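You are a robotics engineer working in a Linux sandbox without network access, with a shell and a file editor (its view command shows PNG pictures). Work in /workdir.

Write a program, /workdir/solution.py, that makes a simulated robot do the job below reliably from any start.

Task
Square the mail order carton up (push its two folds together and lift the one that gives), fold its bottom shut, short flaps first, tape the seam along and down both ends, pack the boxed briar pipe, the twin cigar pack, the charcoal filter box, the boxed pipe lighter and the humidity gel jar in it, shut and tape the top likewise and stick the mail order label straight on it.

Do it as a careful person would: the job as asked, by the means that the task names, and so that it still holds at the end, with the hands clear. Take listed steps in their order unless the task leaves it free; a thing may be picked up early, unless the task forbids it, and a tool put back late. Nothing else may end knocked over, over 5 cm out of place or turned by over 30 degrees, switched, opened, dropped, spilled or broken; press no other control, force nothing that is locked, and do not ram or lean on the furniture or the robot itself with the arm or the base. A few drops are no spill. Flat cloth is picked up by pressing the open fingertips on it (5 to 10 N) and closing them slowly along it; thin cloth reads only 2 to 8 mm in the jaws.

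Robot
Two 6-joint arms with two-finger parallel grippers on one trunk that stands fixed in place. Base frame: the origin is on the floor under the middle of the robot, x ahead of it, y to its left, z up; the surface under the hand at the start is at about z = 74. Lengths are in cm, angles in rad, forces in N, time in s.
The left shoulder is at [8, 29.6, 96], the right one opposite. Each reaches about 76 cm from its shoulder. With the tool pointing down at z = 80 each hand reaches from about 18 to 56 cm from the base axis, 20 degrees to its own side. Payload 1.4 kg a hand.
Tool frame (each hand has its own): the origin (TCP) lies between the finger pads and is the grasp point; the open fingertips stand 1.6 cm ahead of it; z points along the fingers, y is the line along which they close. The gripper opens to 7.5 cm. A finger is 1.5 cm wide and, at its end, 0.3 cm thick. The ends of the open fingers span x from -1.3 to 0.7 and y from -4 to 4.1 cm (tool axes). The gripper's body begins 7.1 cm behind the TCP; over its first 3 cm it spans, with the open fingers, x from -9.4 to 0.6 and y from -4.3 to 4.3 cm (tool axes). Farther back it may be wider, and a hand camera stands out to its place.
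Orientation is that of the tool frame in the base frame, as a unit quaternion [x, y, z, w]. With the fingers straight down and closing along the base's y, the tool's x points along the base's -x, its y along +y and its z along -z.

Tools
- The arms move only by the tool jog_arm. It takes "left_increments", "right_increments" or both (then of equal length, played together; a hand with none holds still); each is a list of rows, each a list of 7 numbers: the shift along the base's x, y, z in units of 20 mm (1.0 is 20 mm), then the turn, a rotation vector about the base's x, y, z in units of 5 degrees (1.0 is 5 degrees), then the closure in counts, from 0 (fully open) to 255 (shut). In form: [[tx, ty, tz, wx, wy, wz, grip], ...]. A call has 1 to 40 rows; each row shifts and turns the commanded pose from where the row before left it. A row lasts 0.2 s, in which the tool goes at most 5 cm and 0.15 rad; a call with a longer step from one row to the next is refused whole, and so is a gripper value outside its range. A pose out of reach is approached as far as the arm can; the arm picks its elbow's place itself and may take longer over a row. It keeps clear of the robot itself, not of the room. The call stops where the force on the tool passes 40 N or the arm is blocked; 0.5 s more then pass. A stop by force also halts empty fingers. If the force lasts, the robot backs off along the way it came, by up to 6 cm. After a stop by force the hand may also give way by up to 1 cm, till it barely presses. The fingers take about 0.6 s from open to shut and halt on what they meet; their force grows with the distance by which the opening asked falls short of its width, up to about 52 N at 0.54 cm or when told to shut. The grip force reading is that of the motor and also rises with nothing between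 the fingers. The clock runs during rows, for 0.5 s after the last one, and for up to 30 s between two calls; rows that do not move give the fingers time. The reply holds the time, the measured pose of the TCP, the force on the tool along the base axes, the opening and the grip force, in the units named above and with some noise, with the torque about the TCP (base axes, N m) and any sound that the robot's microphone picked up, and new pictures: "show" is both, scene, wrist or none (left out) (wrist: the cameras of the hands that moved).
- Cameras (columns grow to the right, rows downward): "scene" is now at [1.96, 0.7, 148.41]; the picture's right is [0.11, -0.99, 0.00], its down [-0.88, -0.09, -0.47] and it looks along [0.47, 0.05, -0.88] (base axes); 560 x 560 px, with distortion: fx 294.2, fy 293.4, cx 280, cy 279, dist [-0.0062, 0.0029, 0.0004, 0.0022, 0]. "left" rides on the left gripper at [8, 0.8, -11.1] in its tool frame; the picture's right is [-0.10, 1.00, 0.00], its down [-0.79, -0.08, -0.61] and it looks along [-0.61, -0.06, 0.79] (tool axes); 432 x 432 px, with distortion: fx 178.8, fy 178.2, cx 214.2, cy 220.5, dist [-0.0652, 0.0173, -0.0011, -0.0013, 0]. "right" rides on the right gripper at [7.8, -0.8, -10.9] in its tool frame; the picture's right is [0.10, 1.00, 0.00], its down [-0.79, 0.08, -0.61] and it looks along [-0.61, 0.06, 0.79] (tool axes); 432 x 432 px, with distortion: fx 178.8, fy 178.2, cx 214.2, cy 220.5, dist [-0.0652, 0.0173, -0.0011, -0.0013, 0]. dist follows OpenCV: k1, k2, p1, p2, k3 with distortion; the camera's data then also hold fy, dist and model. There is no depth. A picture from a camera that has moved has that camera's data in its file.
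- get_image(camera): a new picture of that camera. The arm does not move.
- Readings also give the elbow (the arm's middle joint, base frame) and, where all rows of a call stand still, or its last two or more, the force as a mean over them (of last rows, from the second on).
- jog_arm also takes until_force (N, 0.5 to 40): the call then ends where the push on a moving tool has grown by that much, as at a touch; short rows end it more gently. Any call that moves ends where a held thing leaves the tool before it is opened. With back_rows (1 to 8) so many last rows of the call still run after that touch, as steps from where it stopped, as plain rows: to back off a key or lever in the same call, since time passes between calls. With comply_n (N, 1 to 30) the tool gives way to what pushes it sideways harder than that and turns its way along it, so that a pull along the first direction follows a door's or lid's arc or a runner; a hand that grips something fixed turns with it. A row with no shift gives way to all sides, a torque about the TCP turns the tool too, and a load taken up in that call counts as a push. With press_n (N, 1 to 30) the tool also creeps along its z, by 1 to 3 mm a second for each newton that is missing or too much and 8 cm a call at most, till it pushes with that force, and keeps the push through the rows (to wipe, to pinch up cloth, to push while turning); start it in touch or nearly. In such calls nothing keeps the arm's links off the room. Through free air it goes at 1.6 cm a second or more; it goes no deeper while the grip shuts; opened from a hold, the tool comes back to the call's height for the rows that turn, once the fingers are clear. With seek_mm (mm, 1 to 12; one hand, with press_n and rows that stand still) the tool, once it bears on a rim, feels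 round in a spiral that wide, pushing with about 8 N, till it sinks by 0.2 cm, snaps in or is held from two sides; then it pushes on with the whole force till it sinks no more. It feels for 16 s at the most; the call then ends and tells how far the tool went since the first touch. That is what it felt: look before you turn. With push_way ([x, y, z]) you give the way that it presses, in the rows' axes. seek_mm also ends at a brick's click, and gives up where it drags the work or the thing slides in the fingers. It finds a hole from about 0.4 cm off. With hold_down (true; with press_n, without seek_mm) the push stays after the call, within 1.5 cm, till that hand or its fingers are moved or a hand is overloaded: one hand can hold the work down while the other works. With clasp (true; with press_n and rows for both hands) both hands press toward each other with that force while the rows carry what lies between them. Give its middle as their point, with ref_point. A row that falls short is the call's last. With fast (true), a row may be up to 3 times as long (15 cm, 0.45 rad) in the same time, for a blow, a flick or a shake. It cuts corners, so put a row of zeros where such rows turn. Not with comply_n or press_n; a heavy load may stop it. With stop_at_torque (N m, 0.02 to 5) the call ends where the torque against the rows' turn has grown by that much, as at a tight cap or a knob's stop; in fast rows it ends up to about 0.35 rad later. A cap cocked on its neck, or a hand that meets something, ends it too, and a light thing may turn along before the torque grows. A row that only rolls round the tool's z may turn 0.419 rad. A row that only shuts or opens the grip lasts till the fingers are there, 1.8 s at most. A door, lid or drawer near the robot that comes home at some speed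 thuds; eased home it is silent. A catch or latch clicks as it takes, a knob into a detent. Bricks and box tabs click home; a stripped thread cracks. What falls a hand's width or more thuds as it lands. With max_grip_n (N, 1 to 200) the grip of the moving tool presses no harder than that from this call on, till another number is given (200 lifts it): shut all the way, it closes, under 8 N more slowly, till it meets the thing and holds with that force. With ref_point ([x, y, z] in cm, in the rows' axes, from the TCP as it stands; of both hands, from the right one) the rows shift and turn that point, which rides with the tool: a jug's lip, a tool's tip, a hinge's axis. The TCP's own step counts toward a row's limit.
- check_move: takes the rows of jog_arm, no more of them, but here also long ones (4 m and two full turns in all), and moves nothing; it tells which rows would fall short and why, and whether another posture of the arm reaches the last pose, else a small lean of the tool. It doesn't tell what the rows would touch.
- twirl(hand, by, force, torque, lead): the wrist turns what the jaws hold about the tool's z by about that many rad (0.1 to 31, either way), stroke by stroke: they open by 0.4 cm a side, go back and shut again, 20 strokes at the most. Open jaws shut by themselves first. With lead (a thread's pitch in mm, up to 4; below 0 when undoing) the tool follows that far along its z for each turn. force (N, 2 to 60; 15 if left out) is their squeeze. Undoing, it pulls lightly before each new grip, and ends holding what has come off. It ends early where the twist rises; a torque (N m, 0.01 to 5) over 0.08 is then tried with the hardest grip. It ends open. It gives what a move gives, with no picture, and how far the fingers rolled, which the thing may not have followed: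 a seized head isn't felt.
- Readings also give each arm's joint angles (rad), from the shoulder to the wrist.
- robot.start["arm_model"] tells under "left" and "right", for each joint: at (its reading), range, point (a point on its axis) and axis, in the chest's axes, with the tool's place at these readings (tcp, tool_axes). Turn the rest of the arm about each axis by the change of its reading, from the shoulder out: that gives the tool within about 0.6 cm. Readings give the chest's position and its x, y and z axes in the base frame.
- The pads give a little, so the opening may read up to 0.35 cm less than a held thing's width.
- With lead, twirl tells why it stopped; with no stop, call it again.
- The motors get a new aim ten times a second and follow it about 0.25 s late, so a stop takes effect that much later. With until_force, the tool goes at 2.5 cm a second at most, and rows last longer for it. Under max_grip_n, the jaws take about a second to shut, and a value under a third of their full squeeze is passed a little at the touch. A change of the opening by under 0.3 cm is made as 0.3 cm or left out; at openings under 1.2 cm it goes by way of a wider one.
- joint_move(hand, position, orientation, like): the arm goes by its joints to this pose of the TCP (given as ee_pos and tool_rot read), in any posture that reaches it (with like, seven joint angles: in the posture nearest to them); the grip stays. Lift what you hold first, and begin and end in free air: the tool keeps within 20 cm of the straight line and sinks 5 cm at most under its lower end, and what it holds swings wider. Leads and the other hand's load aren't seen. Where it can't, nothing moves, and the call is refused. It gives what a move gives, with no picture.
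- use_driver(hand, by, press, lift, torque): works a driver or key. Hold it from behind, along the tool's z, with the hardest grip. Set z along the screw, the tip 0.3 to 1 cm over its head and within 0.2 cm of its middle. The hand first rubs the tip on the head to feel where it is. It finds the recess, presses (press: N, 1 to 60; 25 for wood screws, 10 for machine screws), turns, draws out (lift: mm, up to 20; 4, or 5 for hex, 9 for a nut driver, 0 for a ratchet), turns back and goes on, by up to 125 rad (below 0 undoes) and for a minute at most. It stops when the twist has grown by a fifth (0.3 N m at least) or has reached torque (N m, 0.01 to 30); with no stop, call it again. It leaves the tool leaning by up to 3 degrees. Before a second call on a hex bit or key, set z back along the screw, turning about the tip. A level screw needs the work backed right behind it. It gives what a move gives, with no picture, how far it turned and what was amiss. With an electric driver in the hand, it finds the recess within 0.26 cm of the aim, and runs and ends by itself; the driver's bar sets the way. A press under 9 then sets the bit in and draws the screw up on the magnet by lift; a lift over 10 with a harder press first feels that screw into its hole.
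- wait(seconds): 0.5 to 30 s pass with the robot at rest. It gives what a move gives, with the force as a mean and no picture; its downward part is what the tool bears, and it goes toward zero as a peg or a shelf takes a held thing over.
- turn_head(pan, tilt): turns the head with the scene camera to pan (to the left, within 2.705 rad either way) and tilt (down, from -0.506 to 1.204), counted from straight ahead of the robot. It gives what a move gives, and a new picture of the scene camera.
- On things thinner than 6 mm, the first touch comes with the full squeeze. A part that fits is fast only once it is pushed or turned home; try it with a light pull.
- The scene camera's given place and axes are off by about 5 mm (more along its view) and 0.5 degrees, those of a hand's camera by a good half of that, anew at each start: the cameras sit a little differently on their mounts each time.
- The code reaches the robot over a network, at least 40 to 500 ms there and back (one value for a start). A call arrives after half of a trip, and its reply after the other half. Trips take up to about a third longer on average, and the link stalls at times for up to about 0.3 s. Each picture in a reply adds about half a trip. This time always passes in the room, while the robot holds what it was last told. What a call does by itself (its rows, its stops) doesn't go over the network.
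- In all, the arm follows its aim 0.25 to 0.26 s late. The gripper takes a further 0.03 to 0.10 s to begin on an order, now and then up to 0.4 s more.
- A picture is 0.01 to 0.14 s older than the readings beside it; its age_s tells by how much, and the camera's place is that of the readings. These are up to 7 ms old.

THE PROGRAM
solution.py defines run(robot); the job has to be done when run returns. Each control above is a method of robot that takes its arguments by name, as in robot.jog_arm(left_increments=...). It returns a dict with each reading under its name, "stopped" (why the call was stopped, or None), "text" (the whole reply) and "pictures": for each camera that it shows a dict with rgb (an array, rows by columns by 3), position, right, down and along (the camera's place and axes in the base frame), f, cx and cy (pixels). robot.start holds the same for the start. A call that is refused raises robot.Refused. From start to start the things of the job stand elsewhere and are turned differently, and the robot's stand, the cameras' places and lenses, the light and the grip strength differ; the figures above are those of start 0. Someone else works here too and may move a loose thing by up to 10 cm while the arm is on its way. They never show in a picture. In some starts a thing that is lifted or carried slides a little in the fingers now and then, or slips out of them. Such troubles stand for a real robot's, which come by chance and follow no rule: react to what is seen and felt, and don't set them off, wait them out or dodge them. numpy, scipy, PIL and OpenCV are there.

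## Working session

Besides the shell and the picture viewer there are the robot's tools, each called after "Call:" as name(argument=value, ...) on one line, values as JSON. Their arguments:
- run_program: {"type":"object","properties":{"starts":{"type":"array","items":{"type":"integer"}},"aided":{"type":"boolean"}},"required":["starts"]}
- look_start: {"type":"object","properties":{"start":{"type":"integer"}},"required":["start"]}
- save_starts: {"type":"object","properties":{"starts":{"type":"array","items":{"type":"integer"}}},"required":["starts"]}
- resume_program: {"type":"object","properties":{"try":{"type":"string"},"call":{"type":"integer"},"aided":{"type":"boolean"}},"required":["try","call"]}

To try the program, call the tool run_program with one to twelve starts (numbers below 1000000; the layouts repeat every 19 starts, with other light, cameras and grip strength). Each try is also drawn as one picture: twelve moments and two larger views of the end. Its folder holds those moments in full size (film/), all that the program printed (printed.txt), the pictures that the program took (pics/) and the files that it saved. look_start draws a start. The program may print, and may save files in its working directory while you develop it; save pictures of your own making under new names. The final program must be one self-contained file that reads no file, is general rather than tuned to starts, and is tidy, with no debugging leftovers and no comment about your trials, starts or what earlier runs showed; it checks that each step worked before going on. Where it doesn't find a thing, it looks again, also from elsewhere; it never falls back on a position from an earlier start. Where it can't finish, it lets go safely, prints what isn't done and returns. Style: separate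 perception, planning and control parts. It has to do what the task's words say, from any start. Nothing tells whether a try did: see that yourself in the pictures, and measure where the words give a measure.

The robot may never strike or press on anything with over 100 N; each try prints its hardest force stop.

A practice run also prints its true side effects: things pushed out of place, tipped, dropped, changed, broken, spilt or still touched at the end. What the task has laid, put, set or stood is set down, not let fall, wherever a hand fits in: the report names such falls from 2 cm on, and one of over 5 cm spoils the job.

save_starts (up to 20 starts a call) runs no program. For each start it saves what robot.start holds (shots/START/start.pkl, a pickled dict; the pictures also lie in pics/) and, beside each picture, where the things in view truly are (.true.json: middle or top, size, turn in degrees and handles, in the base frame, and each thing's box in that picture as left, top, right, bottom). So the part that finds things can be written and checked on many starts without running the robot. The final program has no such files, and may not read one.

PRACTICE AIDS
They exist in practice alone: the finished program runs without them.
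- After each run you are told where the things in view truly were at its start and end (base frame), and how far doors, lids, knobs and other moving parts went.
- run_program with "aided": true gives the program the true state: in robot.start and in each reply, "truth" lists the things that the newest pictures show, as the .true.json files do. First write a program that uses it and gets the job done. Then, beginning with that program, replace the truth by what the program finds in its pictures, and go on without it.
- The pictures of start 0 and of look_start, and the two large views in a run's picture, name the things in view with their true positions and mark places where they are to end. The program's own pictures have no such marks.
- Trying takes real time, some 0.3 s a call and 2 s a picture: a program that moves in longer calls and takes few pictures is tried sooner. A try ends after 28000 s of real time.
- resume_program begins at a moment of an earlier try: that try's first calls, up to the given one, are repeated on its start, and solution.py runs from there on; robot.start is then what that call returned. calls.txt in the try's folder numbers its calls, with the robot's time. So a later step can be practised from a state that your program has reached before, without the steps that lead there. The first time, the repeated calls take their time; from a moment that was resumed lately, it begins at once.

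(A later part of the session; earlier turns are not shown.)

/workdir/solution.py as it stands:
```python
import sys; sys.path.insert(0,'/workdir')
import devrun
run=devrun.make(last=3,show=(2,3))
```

```bash
cd /workdir && cat src/70_skills.py; cat devrun.py; cat mk.sh o.sh
```

```text
# ======================================================================================
# Skills: looking, travelling and carrying
# ======================================================================================

CARTON = "carton"
HOME = {LEFT: np.array([-0.3, -0.61, 1.93, 0.89, 1.38, -0.14]), RIGHT: np.array([-0.96, -0.61, 1.93, 0.89, 1.38, -0.14])}
GAZES = [(-0.15, 1.0, 0.0), (-0.6, 1.1, 1.5), (0.3, 0.95, 0.0)]
CALIBRATION_POSTURES = np.array([[-0.08, 0.28, 1.31, 1.38, 1.25, 1.16], [0.21, -0.26, 2.37, 0.56, 1.78, 0.77],
                                 [0.62, -0.07, 1.6, 1.4, 1.98, 0.37], [0.62, -0.26, 2.16, 1.09, 1.83, -1.2]])
GOODS_GRIP, GOODS_WEIGHT, CARTON_WEIGHT, HANDLE_WIDTH = 14, 0.6, 1.1, 2.2


def expect(condition, trouble):
    if not condition:
        raise Trouble(trouble)


class Worker:
    def __init__(self, robot):
        self.body, self.world = Body(robot), World()

    @property
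    def arms(self):
        return {name: hand.arm for name, hand in self.body.hands.items()}

    def other(self, hand):
        return self.body.right if hand == LEFT else self.body.left

    def sight(self, hand):
        return Sight(hand, self.body.picture(hand), self.body.hands[hand].readings)

    def look(self, *hands):
        """Views of the scene camera and of the given hands' cameras."""
        errors = self.world.errors
        return [corrected(self.body.picture("scene"), errors["scene"])] + [self.sight(hand).corrected(errors[hand]) for hand in hands]

    def find(self, *names):
        """Searches with the hands parked; for what is missing, again with the head and the right arm turned."""
        missing = self.world.survey(*self.look(), names)
        if not missing:
            return
        free = np.allclose(self.body.right.wanted, HOME[RIGHT], atol=0.2)
        for pan, tilt, inward in GAZES[1:] + GAZES[:1]:
            self.body.turn_head(pan, tilt)
            if free:
                self.body.swing({RIGHT: [HOME[RIGHT] + inward * np.eye(6)[0]]})
            missing = missing and self.world.survey(*self.look(), missing)
        expect(not set(missing) - {LEAFLET}, "not found: " + ", ".join(missing))

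    def get_ready(self):
        self.body.swing({hand: [HOME[hand]] for hand in SIDE})
        self.body.turn_head(*GAZES[0][:2])
        self.find(*SHAPES)
        scene, before, sights = self.body.picture("scene"), dict(self.world.places), []
        for posture in CALIBRATION_POSTURES:
            self.body.swing({hand: [posture] for hand in SIDE})
            sights += [self.sight(hand) for hand in SIDE]
        self.body.swing({hand: [HOME[hand]] for hand in SIDE})
        self.find(*SHAPES)
        marks = {name: before[name] for name in (FLAT, PIPE, FILTERS, LIGHTER, JAR)
                 if norm(before[name].at() - self.world.places[name].at()) < 0.6}
        errors = calibrate(scene, sights, marks) if FLAT in marks else None
        expect(errors, "the cameras could not be calibrated")
        self.world.errors = errors
        for name, hand in self.body.hands.items():
            hand.recalibrate(calibrated_arm(name, errors[name]))
        self.find(*SHAPES)

    def see_carton(self, *hands, loose=1.0):
        held = [box for hand in self.body.hands.values() for box in hand.held_boxes()]
        return self.world.follow_carton([view.without(held, 4) for view in self.look(*hands)], loose)

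    def find_carton(self, loose=1.0):
        self.park(*SIDE)
        expect(self.see_carton(loose=loose) or self.see_carton(*SIDE, loose=loose), "the carton is not as it was left")

    def go(self, name, goal, opening=None):
        hand = self.body.hands[name]
        route = plan_route(hand.arm, hand.wanted, goal, max(hand.width, opening or 0), hand.cargo.balls,
                           self.world.obstacles(carton=True), self.other(name).balls())
        if route is None:
            raise Trouble(f"the {name} arm finds no free way")
        self.body.swing({name: route}, opening, 0.6 if hand.cargo.weight else 1.0)

    def travel(self, hand, aim):
        self.go(hand, self.arms[hand].reach(aim), aim.opening)

    def park(self, *hands):
        for hand in hands:
            if not np.allclose(self.body.hands[hand].wanted, HOME[hand], atol=0.15):
                self.go(hand, HOME[hand])

    def rate(self, gesture, place, thing=CARTON):
        handled = self.world.boards if thing == CARTON else self.world.places[thing].put(SHAPES[thing].bounds) * (thing == FEEDER)
        return gesture.rate(self.arms[gesture.hand], place, self.world.obstacles((thing,), thing != CARTON),
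                            handled, self.other(gesture.hand).balls())

    def choose(self, gesture, place, thing=CARTON):
        costs = self.rate(gesture, place, thing)
        if costs.min() > HOPELESS:
            raise Trouble(f"the {gesture.hand} hand cannot get at the {thing}")
        return costs.argmin()

    def approach(self, thing, where, *gestures):
        """Takes the hands to the start of the gestures, looks again, and follows a thing that has been moved.

        where() gives the gestures' frame. Gives the gestures' ways.
        """
        hands = [gesture.hand for gesture in gestures]
        for _ in range(3):
            place = where()
            styles = [self.choose(gesture, place, thing) for gesture in gestures]
            for gesture, style in zip(gestures, styles):
                self.travel(gesture.hand, gesture.way(style, place)[gesture.rated[0]][0])
            if thing == CARTON:
                self.see_carton(*hands)
            elif not self.world.confirm(self.look(*hands), thing):
                self.park(*hands)
                self.find(thing)
                continue
            if where().is_near(place, 2.5, 10):
                return [gesture.way(style, where()) for gesture, style in zip(gestures, styles)]
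        raise Trouble(f"the {thing} is not where it was seen")

    def pick(self, name, gesture):
        """Lifts a good or the gun, and gives the style in which it is held."""
        hand = self.body.hands[gesture.hand]
        way, = self.approach(name, lambda: self.world.places[name], gesture)
        above, grip = way["enter"]
        self.body.move(**{hand.name: [above, grip]}, speed=7)
        self.body.settle(hand.name)
        self.body.grip(hand.name, force=HARDEST_GRIP if name == GUN else GOODS_GRIP)
        self.expect_hold(hand, name)
        place = self.world.places.pop(name)
        weight, centre = (GUN_WEIGHT, GUN_CENTRE) if name == GUN else (GOODS_WEIGHT, ZERO)
        hand.cargo = Cargo.of(place.put(SHAPES[name].bounds), grip, weight, place.at(*centre))
        self.body.move(**{hand.name: above.but(opening=SHUT)}, speed=7)
        self.expect_hold(hand, name)
        return way.style

    @staticmethod
    def expect_hold(hand, name):
        expect(abs(hand.width - (HANDLE_WIDTH if name == GUN else SHAPES[name].size[1])) < 0.9, f"the {name} is not in the fingers")

    def put(self, name, hand, aims):
        """Lowers what a hand holds through the aims until it bears on its rest, and lets go."""
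        hand, rest = self.body.hands[hand], aims[-1]
        self.expect_hold(hand, name)
        down = [aim.but(opening=SHUT) for aim in (*aims[:-1], rest.moved(Z))]
        self.body.move(**{hand.name: down}, speed=7)
        self.body.settle(hand.name)
        self.body.move(**{hand.name: rest.but(opening=SHUT, force=-2 * Z)}, speed=3)
        hand.cargo = Cargo()
        self.body.move(**{hand.name: rest.but(opening=SHUT, force=-Z)}, hold=2)
        self.body.grip(hand.name, rest.opening)
        self.body.move(**{hand.name: aims[::-1]}, speed=7)

    def shift(self, name, gesture, spot):
        aims = gesture.way(self.pick(name, gesture), spot)["enter"]
        self.travel(gesture.hand, aims[0].but(opening=SHUT))
        self.put(name, gesture.hand, aims)
        self.world.places[name] = spot

    def let_go(self):
        """Eases all pushes, opens the fingers and backs the hands off."""
        hands = self.body.hands
        for hand in hands.values():
            hand.cargo = Cargo()
        self.body.move(**{name: hand.pose() for name, hand in hands.items()}, hold=3)
        self.body.move(**{name: hand.aim.but(opening=min(hand.width + 2, WIDE)) for name, hand in hands.items()}, hold=4)
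        self.body.move(**{name: hand.aim.backed(5) for name, hand in hands.items()}, speed=5)
        self.park(*SIDE)


"""dev wrapper: logs calls, checkpoints stages"""
import lib,traceback,time,os
from lib import *
SH={'left wall':'W','right wall':'W','left bottom flap':'lb','right bottom flap':'rb','front bottom flap':'nb','back bottom flap':'fb','left top flap':'lt','right top flap':'rt','back top flap':'nt','front top flap':'ft'}
TN={**NAMES,GUN:'red tape gun',FEEDER:'label'}
v=lambda a:'('+','.join('%.1f'%x for x in a)+')'
def where():
    S=traceback.extract_stack(); a=[f for f in S if '80_job' in f.filename][-1:]+[f for f in S if '70_sk' in f.filename][-1:]
    return '/'.join(f'{f.name[:10]}{f.lineno}' for f in a)
class Proxy:
    def __init__(s,robot,show): s.r=robot; s.start=robot.start; s.Refused=robot.Refused; s.n=0; s.out=open('out.txt','w',buffering=1); s.T=tru(robot.start); s.ang={}; s.show=show; s.log=[]; s.stage=0
    def say(s,*a): print(s.n,*a,file=s.out)
    def __getattr__(s,name):
        def call(**k):
            w=where()
            if name=='jog_arm' and s.stage in s.show and not any(x in w for x in('/go','get_r')): k['show']='scene'
            rep=getattr(s.r,name)(**k); s.n+=1; T=tru(rep); s.T=T; s.log.append((s.n,w,{**{a:b for a,b in rep.items() if a not in('pictures','text')},'cams':list(rep.get('pictures') or ())}))
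            rep.pop('truth',0); return rep
        return call
    def angles(s):
        o=''
        for n,k in SH.items():
            if n in s.T and abs(s.T[n]['now']-s.ang.get(k,0))>2.5: s.ang[k]=s.T[n]['now']; o+=f' {k}{s.ang[k]:.0f}'
        return o
def carton_err(c,T):
    M=np.array([b.mean(0) for b in c.solids[::3]]); E=[M[norm(M-t['centre']).argmin()]-t['centre'] for n,t in T.items() if n.endswith('wall') or n=='carton']
    return v(np.mean(E,0))+'%.1f'%norm(np.array(E)).max() if E else '?'
def make(last=99,show=(),resume=None,hook=None):
    def run(robot):
        P=Proxy(robot,show); states=[]; take=Body.take
        def take2(b,rep):
            was={h:(H.aim,H.wanted.copy(),H.readings,H.width) for h,H in b.hands.items()}
            try: take(b,rep)
            finally:
                o=''
                for h,H in b.hands.items():
                    a,_,q,wd=was[h]
                    if np.abs(q-H.readings).max()>.01 or abs(wd-H.width)>.1: o+=f' {h[0].upper()}{v(H.pose().point-a.point)}'+(f'w{H.width:.2f}' if abs(wd-H.width)>.1 else '')
                w=where(); ang=P.angles(); hd=(rep.get('heard') or '').replace('rip, ','r')
                if '/go' not in w and 'get_r' not in w or ang or hd or rep['stopped']: P.say(w+o+ang,hd,rep['stopped'] or '')
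        Body.take=take2
        def state(): return pickle.dumps({**{k:x for k,x in job.__dict__.items() if k not in('body','layout')},'hands':job.body.hands})
        fc=World.follow_carton
        def fc2(w,views,*a,**k):
            states.append((P.n,'carton',len(views),a,state())); e=carton_err(w.carton,P.T); r=fc(w,views,*a,**k); c=w.carton
            P.say('  SEE',int(r),v(c.place),'s%.0f'%c.shear,np.int32(c.upper),'err',e,'>',carton_err(c,P.T)); return r
        World.follow_carton=fc2
        def err(w,n):
            if TN.get(n) not in P.T or n not in w.places: return 0,''
            t=P.T[TN[n]]; p=w.places[n]; e=[p.x-t['centre'][0],p.y-t['centre'][1],0 if n==JAR else wrap(p.yaw-t['yaw'],90)]; return max(abs(e[0]),abs(e[1]),abs(e[2])/7),n[:3]+v(e)
        cf=World.confirm
        def cf2(w,views,n):
            states.append((P.n,'confirm',len(views),(n,),state())); r=cf(w,views,n); P.say('  CONFIRM',n,int(r),v(w.places[n]),err(w,n)[1]); return r
        World.confirm=cf2
        sv=World.survey
        def sv2(w,sc,names):
            states.append((P.n,'survey',1,(list(names),),state())); r=sv(w,sc,names); bad=[e for m,e in(err(w,n) for n in names) if m>.5]
            if r or bad and w.errors['scene'].any(): P.say('  SURVEY missing',r,*bad)
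            return r
        World.survey=sv2
        ch=Worker.choose
        def ch2(j,g,p,*a):
            c=j.rate(g,p,*a); P.say('  plan',where().split('/')[0],g.hand[0],'%.1f'%c.min(),*g.styles[c.argmin()].values()); return ch(j,g,p,*a)
        Worker.choose=ch2
        lib.print=lambda *a:P.say('PRINT',*a)
        first=0
        if resume:
            first=resume[1]; n,d,hands=pickle.load(open(glob.glob(f'/workdir/runs/{resume[0]}/ck{first}_*.pkl')[0],'rb')); P.n=n
            job=Job.__new__(Job); job.__dict__.update(d); b=job.body=Body.__new__(Body); b.robot,b.hands,b.left,b.right,b.heard=P,hands,hands[LEFT],hands[RIGHT],''
        else: job=Job(P)
        try:
            if hook: hook(job,P)
            for k,(name,step) in list(enumerate(job.steps()))[first:last+2]:
                pickle.dump((P.n,{a:b for a,b in job.__dict__.items() if a!='body'},job.body.hands),open(f'ck{k}_{P.n}.pkl','wb'))
                if k>last: break
                P.stage=k; P.say('=====',k,name); job.attempt(step) if hasattr(job,'attempt') else step()
                if k==1: L=job.layout; P.say('layout',*(v(p) for p in(L.opening,L.folding[BOTTOM],L.taping[BOTTOM],L.lying,L.packing,L.folding[TOP],L.taping[TOP])))
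            P.say('END ok')
        except Trouble as e: P.say('END TROUBLE',e); P.get_image(camera='scene'); P.say(P.angles())
        except Exception: P.say('END ERROR',traceback.format_exc()[-900:])
        pickle.dump((P.log,states),open('log.pkl','wb'))
    return run
#!/bin/bash
printf "import sys; sys.path.insert(0,'/workdir')\nimport devrun\nrun=devrun.make($1)\n" > /workdir/solution.py
#!/bin/bash
# o.sh START [pattern] [run]: log of the last run
r=${3:-$(ls /workdir/runs | sort -V | tail -1 | cut -d_ -f1)}
for d in $(ls -d /workdir/runs/${r}_start$1 | sort -V); do echo "## $(basename $d)"; grep -E "${2:-.}" $d/out.txt | cut -c1-170; done
```

```bash
cd /workdir && cat src/20_vision.py src/25_things.py; cat tdry.py; cat ed.py
```

```text
# ======================================================================================
# Perception: pictures and outline fitting
# ======================================================================================

# Ranges of hue, saturation and brightness, with the table's white as 1.
COLOURS = {
    "card": ((18, 48), (0.27, 1), (0.06, 9)),
    "tape": ((22, 44), (0.62, 1), (0.15, 9)),
    "red": ((-20, 14), (0.42, 1), (0.15, 9)),
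    "gun": ((-20, 44), (0.5, 1), (0.15, 9)),
    "yellow": ((45, 66), (0.5, 1), (0.45, 9)),
    "green": ((68, 160), (0.25, 1), (0.06, 9)),
    "blue": ((205, 240), (0.15, 1), (0.12, 9)),
    "cream": ((-20, 62), (0.06, 0.6), (0.3, 9)),
    "dark": ((-60, 300), (0, 0.55), (0, 0.58)),
    "white": ((-60, 300), (0, 0.2), (0.58, 9)),
}


class View:
    """A picture, balanced to the white of the room, with the camera that took it."""

    def __init__(self, picture):
        self.position = np.array(picture["position"], float)
        self.axes = frame(np.array(picture["along"], float), np.array(picture["right"], float))
        self.focal = np.array([picture["f"], picture.get("fy", picture["f"])], float)
        self.centre = np.array([picture["cx"], picture["cy"]], float)
        self.distortion = np.array(picture.get("dist", np.zeros(5)), float)
        rgb = np.asarray(picture["rgb"], np.float32)
        self.rgb = (rgb / self.white_of(rgb)).astype(np.float32)
        self.light = self.rgb ** 2.2
        self.hsv = cv2.cvtColor(cv2.GaussianBlur(self.rgb, (0, 0), 0.6), cv2.COLOR_RGB2HSV)
        self.hidden = np.zeros(rgb.shape[:2], np.float32)
        self.masks = {}

    @staticmethod
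    def white_of(rgb):
        pixels = rgb[::3, ::3].reshape(-1, 3) + 1
        level = pixels.mean(1)
        tint = np.log(pixels / level[:, None])
        bright = (level > np.percentile(level, 60)) & (pixels.max(1) < 255)
        cast = ZERO
        for radius in (0.25, 0.1, 0.05):
            near = bright & (norm(tint - cast) < radius)
            cast = np.median(tint[near], 0) if near.any() else cast
        return np.exp(cast + (0.012, 0, -0.012)) * np.percentile(level, 92)

    def seen_from(self, position, axes):
        other = copy.copy(self)
        other.position, other.axes = position, axes
        return other

    def mask(self, colour):
        if colour not in self.masks:
            hue = (self.hsv[..., 0] + 60) % 360 - 60
            inside = np.ones(hue.shape, bool)
            for values, (low, high) in zip((hue, self.hsv[..., 1], self.hsv[..., 2]), COLOURS[colour]):
                inside &= (values >= low) & (values <= high)
            self.masks[colour] = inside.astype(np.float32)
        return self.masks[colour]

    def project(self, points):
        """Pixels of points; those far out of the field of view land outside the picture."""
        local = (points - self.position) @ self.axes
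        depth = np.maximum(local[..., 2], 0.5 * norm(local[..., :2]) + 1e-6)
        x, y = local[..., 0] / depth, local[..., 1] / depth
        k1, k2, p1, p2, k3 = self.distortion
        r = x * x + y * y
        gain = 1 + r * (k1 + r * (k2 + r * k3))
        bent = np.stack([x * gain + 2 * p1 * x * y + p2 * (r + 2 * x * x),
                         y * gain + 2 * p2 * x * y + p1 * (r + 2 * y * y)], -1)
        return bent * self.focal + self.centre

    def on_level(self, pixels, z):
        """Where the rays through pixels meet the height z."""
        flat = (np.asarray(pixels, float).reshape(-1, 1, 2) - self.centre) / self.focal
        flat = cv2.undistortPoints(flat, np.eye(3), self.distortion).reshape(-1, 2)
        rays = np.c_[flat, np.ones(len(flat))] @ self.axes.T
        return self.position + rays * (z - self.position[2]) / np.minimum(rays[:, 2:], -1e-3)

    @staticmethod
    def sample(image, pixels, outside=0.0):
        grid = np.asarray(pixels, np.float32)
        values = cv2.remap(image, grid.reshape(len(grid), -1, 2), None, cv2.INTER_LINEAR,
                           borderMode=cv2.BORDER_CONSTANT, borderValue=outside)
        return values.reshape(grid.shape[:-1] + image.shape[2:])

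    def silhouette(self, solids, border=0):
        image = np.zeros_like(self.hidden)
        for solid in solids:
            cv2.fillConvexPoly(image, cv2.convexHull(np.int32(8 * self.project(solid))), 1, shift=3)
        return cv2.dilate(image, np.ones((2 * border + 1,) * 2))

    def without(self, solids, border=0):
        """The view with all that lies behind the solids marked as hidden."""
        other = copy.copy(self)
        other.hidden = np.maximum(self.hidden, self.silhouette(solids, border))
        return other

    def without_balls(self, centres, radii):
        rays = centres - self.position
        front = (rays @ self.axes[:, 2] > 1) & (norm(rays) > 1.3 * radii)
        ring = cylinder(0, 0, 1, (0,))[::2]
        return self.without([self.position + ray + radius * ring @ frame(ray, self.axes[:, 0]).T
                             for ray, radius in zip(rays[front], radii[front])], 2)

    def visible(self, pixels):
        return self.sample(self.hidden, pixels, outside=1.0) < 0.01

    def share(self, colour, points):
        """The share of the visible points that show a colour; NaN if few are visible."""
        pixels = self.project(points)
        seen = self.visible(pixels)
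        return float(self.sample(self.mask(colour), pixels)[seen].mean()) if seen.mean() > 0.3 else np.nan


class Outline:
    """Points on the silhouette of convex solids, matched to the edges of a colour in a view."""

    def __init__(self, view, solids, colour, reach):
        self.first, self.second, self.part = self.trace(view, solids)
        self.count = 0
        self.normals = self.targets = np.zeros((0, 2))
        if len(self.part):
            self.match(view, solids, colour, reach)

    @staticmethod
    def trace(view, solids):
        def flatten(points):
            rays = points - view.position
            return rays[:, :2] / np.maximum(-rays[:, 2:], 0.5)

        vertices = np.vstack(solids)
        flat = flatten(vertices)
        first, second, part, hulls, offset = [], [], [], [], 0
        for solid in solids:
            hull = offset + cv2.convexHull(flat[offset:offset + len(solid)].astype(np.float32),
                                           returnPoints=False)[:, 0]
            offset += len(solid)
            hulls.append(flat[hull])
            for i, j in zip(hull, np.roll(hull, -1)):
                length = norm(vertices[i] - vertices[j])
                count = int(np.clip(length / 0.8 + 0.5, 0, 60))
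                first += [i] * count
                second += [j] * count
                part += list((np.arange(count) + 0.5) / max(count, 1))
        first, second, part = np.array(first, int), np.array(second, int), np.array(part)[:, None]
        along = flat[second] - flat[first] + 1e-9
        beside = flatten(vertices[first] * (1 - part) + vertices[second] * part)
        free = np.ones(len(part), bool)
        for step in (0.004, 0.02):
            probes = beside + step * unit(along[:, ::-1] * (1, -1))
            for hull in hulls[:len(hulls) * (len(hulls) > 1)]:
                edges, rays = np.roll(hull, -1, 0) - hull, probes[:, None] - hull
                free &= ~(edges[:, 0] * rays[..., 1] > edges[:, 1] * rays[..., 0]).all(1)
        return first[free], second[free], part[free]

    def pixels(self, view, solids, shift=0.0):
        vertices, part = np.vstack(solids), self.part + shift
        return view.project(vertices[self.first] * (1 - part) + vertices[self.second] * part)

    def match(self, view, solids, colour, reach):
        pixels = self.pixels(view, solids)
        along = unit(self.pixels(view, solids, 1e-3) - pixels + 1e-12)
        normals = along[:, ::-1] * (-1, 1)
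        steps = np.arange(-reach - 3, reach + 3.1, 0.5)
        lines = pixels[:, None] + steps[:, None] * normals[:, None]
        shades = sum(view.sample(view.light, lines + k * along[:, None]) for k in (-1, 0, 1)) / 3
        inside, seen = view.sample(view.mask(colour), lines), view.visible(lines)

        def at(values, k):
            return values[:, 6 + k:len(steps) - 6 + k]

        def slope(k):
            return norm(at(shades, k + 1) + at(shades, k + 2) - at(shades, k - 1) - at(shades, k - 2))

        before, peak, after = slope(-1), slope(0), slope(1)
        border = np.maximum(at(inside, -3), at(inside, -5)) * (1 - at(inside, 5))
        score = np.sqrt(peak) * (border > 0.5) * (peak >= before) * (peak >= after)
        score *= at(seen, -5) * at(seen, 5) * np.exp(-0.5 * (steps[6:-6] / reach) ** 2)
        best = np.arange(len(pixels)), score.argmax(1)
        fine = 0.25 * (after - before)[best] / ((2 * peak - after - before)[best] + 1e-6)
        found = score[best] > 0.3
        self.count = int(view.visible(pixels).sum())
        self.targets = (pixels + (steps[6:-6][best[1]] + fine)[:, None] * normals)[found]
        self.normals = normals[found]
        self.first, self.second, self.part = self.first[found], self.second[found], self.part[found]

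    def misses(self, view, solids):
        return ((self.pixels(view, solids) - self.targets) * self.normals).sum(1)


@dataclass
class Fit:
    values: np.ndarray
    support: float
    spread: np.ndarray


def fit_outlines(model, guess, doubt, reaches=(12, 8, 5, 3, 2, 2), prior=None):
    """Fits the values of model(values) -> [(view, solids, colour)] to the views' edges.

    The fit's support is the share of the visible outline that lies on an edge.
    """
    values, doubt = np.array(guess, float), np.array(doubt, float)
    prior = values.copy() if prior is None else prior
    for reach in reaches:
        outlines = [Outline(*term, reach) for term in model(values)]

        def misses(trial):
            return np.concatenate([line.misses(*term[:2]) for line, term in zip(outlines, model(trial))])

        miss = misses(values)
        slopes = np.stack([(misses(values + step) - miss) / 1e-3 for step in 1e-3 * np.diag(doubt)], 1)
        change, scale = np.zeros(len(values)), max(0.25 * reach, 0.5)
        for widen in (3, 2, 1.5, 1, 1):
            weights = 1 / (1 + ((miss + slopes @ change) / (scale * widen)) ** 2) ** 2 / (2 * scale) ** 2
            normal = slopes.T @ (slopes * weights[:, None]) + np.eye(len(values))
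            change = -np.linalg.solve(normal, slopes.T @ (weights * miss) + (values - prior) / doubt)
        values += change * doubt
    hits = (np.abs(misses(values)) < 1.2).sum()
    return Fit(values, hits / max(sum(line.count for line in outlines), 12),
               np.sqrt(np.diag(np.linalg.inv(normal))) * doubt)


# ======================================================================================
# Perception: the things of the job
# ======================================================================================

LENGTH, WIDTH, WALL, FLAP, BOARD = 25.0, 17.0, 10.1, 8.6, 0.35
TABLE_SIZE, TABLE_RIM = np.array([70.0, 130.0]), 1.4
LABEL_LENGTH, LABEL_WIDTH, FEEDER_HEIGHT = 11.4, 7.6, 7.5
PLATE = corners((-20, 15), (-42, 42), (87.5, 89))
TABLE_TOP = corners(*[(-half, half) for half in TABLE_SIZE / 2 - TABLE_RIM], (0,))
LABEL = corners((-LABEL_LENGTH / 2, LABEL_LENGTH / 2), (-LABEL_WIDTH / 2, LABEL_WIDTH / 2), (0,))
PIPE, CIGARS, FILTERS, LIGHTER, JAR = GOODS = "pipe box", "cigar pack", "filter box", "lighter box", "gel jar"
FLAT, GUN, FEEDER, LEAFLET = "flat carton", "tape gun", "label feeder", "leaflet"


def tube_solids(shear=90.0, upper=(0, 0, 0, 0), lower=(0, 0, 0, 0)):
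    """The carton's boards about its middle, the tube along z and the long walls along y.

    The flaps' bends are listed for the near, right, far and left wall.
    """
    skew = WIDTH / 2 * np.array([sind(shear), -cosd(shear), 0])
    folds = [LENGTH / 2 * a * Y + b * skew for a, b in ((1, -1), (-1, -1), (-1, 1), (1, 1))]
    solids = []
    for k in range(4):
        start, end = folds[k], folds[(k + 1) % 4]
        along, length = unit(end - start), norm(end - start)
        out = np.array([along[1], -along[0], 0])
        solids.append(start + corners((0, length), (0, BOARD), (-WALL / 2, WALL / 2)) @ [along, out, Z])
        for up, bend in ((Z, upper[k]), (-Z, lower[k])):
            hinge = start + BOARD / 2 * out + (WALL / 2 - 0.4 * (k % 2)) * up
            axes = [along, cosd(bend) * out + sind(bend) * up, cosd(bend) * up - sind(bend) * out]
            solids.append(hinge + corners((0.3, length - 0.3), (-BOARD / 2, BOARD / 2), (0, FLAP)) @ axes)
    return solids


def lying_solids(shear, upper=(0, 0, 0, 0), lower=(0, 0, 0, 0)):
    """The carton lying on its near wall, about that wall's middle, its upper flaps toward -x."""
    lift = np.array([0, -WIDTH / 2 * cosd(shear), BOARD + WIDTH / 2 * sind(shear)])
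    return [solid @ rot_y(-90).T + lift for solid in tube_solids(shear, upper, lower)]


def probes(xs, ys, zs, gap=1.0):
    """Points on a box's top, and pairs of points round it of which one shows what is beside it."""
    def spread(span, inset):
        return np.linspace(span[0] + inset, span[1] - inset, 5)

    ring = [(x, y) for x in spread(xs, gap) for y in (ys[0] - gap, ys[1] + gap)]
    ring += [(x, y) for y in spread(ys, gap) for x in (xs[0] - gap, xs[1] + gap)]
    return (corners(spread(xs, gap / 2), spread(ys, gap / 2), zs[1:]),
            np.array([[(x, y, z) for z in zs] for x, y in ring]))


@dataclass
class Shape:
    """How a thing looks: solids of one colour, its bounds and the probes that find it."""
    colour: str
    solids: list
    bounds: list
    inside: np.ndarray
    outside: np.ndarray
    period: float = 360.0
    step: float = 1.0

    @property
    def size(self):
        return np.ptp(np.vstack(self.bounds), axis=0)

    @classmethod
    def box(cls, colour, length, width, height, **changes):
        spans = (-length / 2, length / 2), (-width / 2, width / 2), (0, height)
        return replace(cls(colour, [corners(*spans)], [corners(*spans)], *probes(*spans), 180.0), **changes)

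    @classmethod
    def flat_carton(cls):
        spans = (-13.6, 13.6), (-LENGTH / 2 - WIDTH, LENGTH / 2), (0, 1.2)
        sheets = list(np.reshape(lying_solids(2.2), (4, -1, 3)))
        return cls("card", sheets, [corners(*spans)], *probes(*spans, gap=2.0), 180.0, 2.0)

    @classmethod
    def gun(cls):
        handle = (-15.3, -3.6), (-2.65, -0.65), (1.4, 4.4)
        bounds = [corners(*handle), corners((-1.8, 9), (-4.5, 6.3), (0, 5.8)), corners((9, 15.4), (-6.3, -2), (0, 5.8))]
        inside, outside = probes(*handle, gap=1.4)
        return cls("gun", [cylinder(3.6, 0.9, 5.4, (0.5, 5.3)), corners(*handle)], bounds,
                   np.vstack([inside, cylinder(3.6, 0.9, 4.6, (5.3,))]),
                   np.vstack([outside, cylinder(3.6, 0.9, 6.6, (0, 5.3)).reshape(-1, 2, 3)]))

    @classmethod
    def feeder(cls):
        """About the middle of the label, which hangs over the feeder's front."""
        body = (-2.3, 8.5), (-5.8, 5.8), (0, FEEDER_HEIGHT)
        margins = np.vstack([corners((0, 2, 4, 6), (-4.8, 4.8), body[2][1:]), corners((7,), (-4, 0, 4), body[2][1:])])
        paper = corners((-1, 1, 3, 4.8), (-3, 0, 3), body[2][1:] * 2).reshape(-1, 2, 3)
        return cls("dark", [corners(*body)], [corners((-5.7, 8.5), (-6, 6), body[2])], margins,
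                   np.vstack([paper, probes(*body, gap=1.5)[1]]), 180.0)

    @classmethod
    def leaflet(cls):
        """It leans back and shows three rows of brown drawings."""
        drawings = [(23, y) for y in (15.5, 5.2, -5.2, -15.5)] + [(14, y) for y in (15.3, 5, -5)] + [(6.5, 10), (6.5, -10)]
        blanks = [(up, y) for up in (23, 14) for y in (10.3, 0, -10.3)] + [(14, -15.5), (6, 0), (6, 18), (6, -18)]
        blanks += [(19, y) for y in (15.5, 5.2, -5.2, -15.5)] + [(10, 12), (10, -12), (0.5, 10), (0.5, -10)]

        def on_face(spots):
            return np.array([[(up * sind(25) - 9.6, y + aside, up * cosd(25)) for aside in (-1, 1)] for up, y in spots])

        sheet = corners((0, 6), (-21, 21), (0, 29.5)) @ rot_y(25).T - 9.6 * X
        return cls("cream", [sheet[:4]], [sheet], on_face(drawings).reshape(-1, 3), on_face(blanks), 45.0)


SHAPES = {
    FLAT: Shape.flat_carton(),
    GUN: Shape.gun(),
    FEEDER: Shape.feeder(),
    PIPE: Shape.box("green", 14.0, 4.8, 3.8),
    JAR: Shape.box("yellow", 4.9, 4.9, 3.9, solids=[cylinder(0, 0, 2.45, (2.9, 3.9))], period=10.0),
    FILTERS: Shape.box("blue", 7.0, 4.5, 3.5),
    LIGHTER: Shape.box("red", 6.5, 4.2, 2.8),
    LEAFLET: Shape.leaflet(),
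    CIGARS: Shape.box("cream", 14.0, 4.4, 2.6),
}


def outline_terms(view, name, place):
    terms = [(view, place.put(SHAPES[name].solids), SHAPES[name].colour)]
    return terms + [(view, place.put([LABEL + FEEDER_HEIGHT * Z]), "white")] * (name == FEEDER)


def find_table(view):
    """The table by its white top and its thin wooden rim."""
    def boxed(image, grow):
        return cv2.boxFilter(image, -1, tuple(int(size) + grow for size in TABLE_SIZE[::-1]), normalize=False,
                             borderType=cv2.BORDER_CONSTANT)

    xs, ys = np.meshgrid(np.arange(-20, 125.0), np.arange(-125, 125.0), indexing="ij")
    guesses = []
    for yaw in np.arange(-60, 60, 1.5):
        points = np.stack([xs, ys, 0 * xs + TABLE_Z], -1) @ rot_z(yaw).T
        pixels = view.project(points)
        wood, white = (view.sample(view.mask(colour) * (1 - view.hidden), pixels) for colour in ("cream", "white"))
        rim = cv2.morphologyEx(wood, cv2.MORPH_TOPHAT, np.ones((5, 5))) * cv2.dilate(white, np.ones((5, 5)))
        scores = boxed(rim, 3) - boxed(rim, -5) + 0.03 * boxed(white, -3)
        guesses.append((scores.max(), *points.reshape(-1, 3)[scores.argmax(), :2], yaw))
    fit = fit_outlines(lambda values: [(view, Place(*values).put([TABLE_TOP]), "white")], max(guesses)[1:], (3, 3, 3))
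    return Place(*fit.values) if fit.support > 0.35 else None


def find_thing(view, name, table, known=(), near=None):
    """Searches the table, or the surroundings of `near`, but not what the known solids cover."""
    shape = SHAPES[name]
    free = 1 - view.without(known).hidden
    evidence = (2 * view.mask(shape.colour) - 1) * free - 0.3 * (1 - free)
    spots, = table.put([corners(*(np.arange(-half, half, shape.step) for half in TABLE_SIZE / 2 - 2), (0,))])
    if near is not None:
        spots = spots[norm(spots - near.at()) < 16]

    def seen(points, yaw):
        places = spots[:, None] + points.reshape(-1, 3) @ rot_z(yaw).T
        return view.sample(evidence, view.project(places), -0.3).reshape(len(spots), *points.shape[:-1])

    spots = spots[np.argsort(-seen(shape.inside, table.yaw).mean(1))[:400]]
    yaws = table.yaw + np.arange(-shape.period / 2, shape.period / 2, 7.5)
    scores = np.array([seen(shape.inside, yaw).mean(1) - seen(shape.outside, yaw).min(2).mean(1) for yaw in yaws]) / 2
    turned, spot = np.unravel_index(scores.argmax(), scores.shape)
    guess = Place(*spots[spot, :2], yaws[turned])
    if scores.max() < 0.35:
        return None
    return guess if name == LEAFLET else fit_thing([view], name, guess, known)


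def fit_thing(views, name, guess, known=()):
    """The place of a thing that lies within about 2 cm of the guess."""
    views = [view.without(known) for view in views]
    fit = fit_outlines(lambda values: [term for view in views for term in outline_terms(view, name, Place(*values, guess.z))],
                       [*guess], (2, 2, 15), (6, 4, 3, 2, 2))
    return Place(*fit.values, guess.z) if fit.support > 0.45 and fit.spread[:2].max() < 0.6 else None


"""offline dry run: perfect robot, no perception"""
import lib,sys,time,traceback
from tplan import *
from multiprocessing import Pool
lib.expect=lambda c,t:None
lib.HOPELESS=1e9
class FB(Body):
    def __init__(s):
        r={}
        for h in SIDE:
            q=HOME[h]; p,R,_,_=Arm(h).chain(q); r.update({h+'_joint angles':np.insert(q,2,0),h+'_grip_width':7.5,h+'_ee_pos':p,h+'_tool_rot':Rotation.from_matrix(R).as_quat()})
        super().__init__(type('R',(),{'start':r})); s.n=0; s.o=[]
    def play(s,steps,**k):
        s.n+=len(steps); miss=0; gap=99; og=99; obs=s.job.world.obstacles(but=(FLAT,GUN,*GOODS))
        for st in steps:
            for h,(q,a) in st.items():
                H=s.hands[h]; H.wanted=H.readings=q; H.aim=a; H.width=a.opening; miss=max(miss,norm(H.miss))
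            a,b=s.left.balls(),s.right.balls(); gap=min(gap,(ball_gaps(a[0],b)-a[1]).min()); og=min(og,*((gaps(c,obs)-r).min() for c,r in(a,b)))
        w=where()
        if miss>.3: s.o.append(f'{w}:miss{miss:.1f}')
        if gap<.3: s.o.append(f'{w}:arms{gap:.1f}')
        if og<.3 and 'label' not in w: s.o.append(f'{w}:obs{og:.1f}')
def where():
    f=[f for f in traceback.extract_stack() if '80_job' in f.filename][-1]; return f'{f.name[:9]}{f.lineno}'
class DJ(Job):
    def __init__(s,k): s.body=FB(); s.body.job=s; s.world=world(k); s.world.confirm=lambda *a:True; s.layout=s.gun_rest=None
    def look(s,*a): return [None]
    def find(s,*a): pass
    def get_ready(s): pass
    def see_carton(s,*a,**k): return True
    def draw_nearer(s,n):
        g,fr=s.layout.plan_rake(n); Job.draw_nearer(s,n); s.world.places[n]=Place(*fr.at(-5)[:2],s.world.places[n].yaw); s.body.o.append('rake')
    def shift(s,n,g,p): s.body.o.append(n[0]+g.hand[0].upper()); Job.shift(s,n,g,p)
    def choose(s,g,p,t=CARTON):
        c=s.rate(g,p,t)
        if c.min()>LIM: s.body.o.append(f'{where()}{g.hand[0]}={c.min():.1f}')
        return c.argmin()
    def go(s,n,goal,opening=None):
        try: Job.go(s,n,goal,opening)
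        except Trouble: s.body.o.append(f'{where()}:NOROUTE{n[0]}'); s.body.swing({n:[goal]},opening)
LIM=float(sys.argv[2]) if len(sys.argv)>2 else 1.2
def one(k):
    j=DJ(k); t=time.time()
    for n,f in j.steps(): f()
    print(k,f'{time.time()-t:.0f}s',*('(%.0f,%.0f,%.0f)'%tuple(p) for L in[j.layout] for p in(L.opening,L.folding[BOTTOM],L.taping[BOTTOM],L.lying,L.packing,L.folding[TOP],L.taping[TOP])),' '.join(j.body.o),flush=True)
if __name__=='__main__':
    with Pool(2) as P: P.map(one,eval(sys.argv[1]),1)
import glob
def sub(f,a,b):
    f=glob.glob(f'/workdir/src/{f}*')[0] if f[0].isdigit() else f
    s=open(f).read(); assert s.count(a)==1,(f,a,s.count(a)); open(f,'w').write(s.replace(a,b))
def between(f,a,b,new):
    """replaces from the start of a up to (not including) b"""
    f=glob.glob(f'/workdir/src/{f}*')[0] if f[0].isdigit() else f
    s=open(f).read(); assert s.count(a)==1,(f,a,s.count(a)); i=s.index(a); j=s.index(b,i+1) if b else len(s); open(f,'w').write(s[:i]+new+s[j:])
```

```bash
cd /workdir && ./mk.sh "last=14,show=(2,3,4,5,11,12,13)" && cat solution.py && ls runs | tail -8 && df -h . | tail -1
```

```text
import sys; sys.path.insert(0,'/workdir')
import devrun
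run=devrun.make(last=14,show=(2,3,4,5,11,12,13))
057_start0
057_start14
057_start7
057_start9
058_start13
058_start14
058_start3
058_start9
/dev/vda        252G  2.8G   79G   4% /
```

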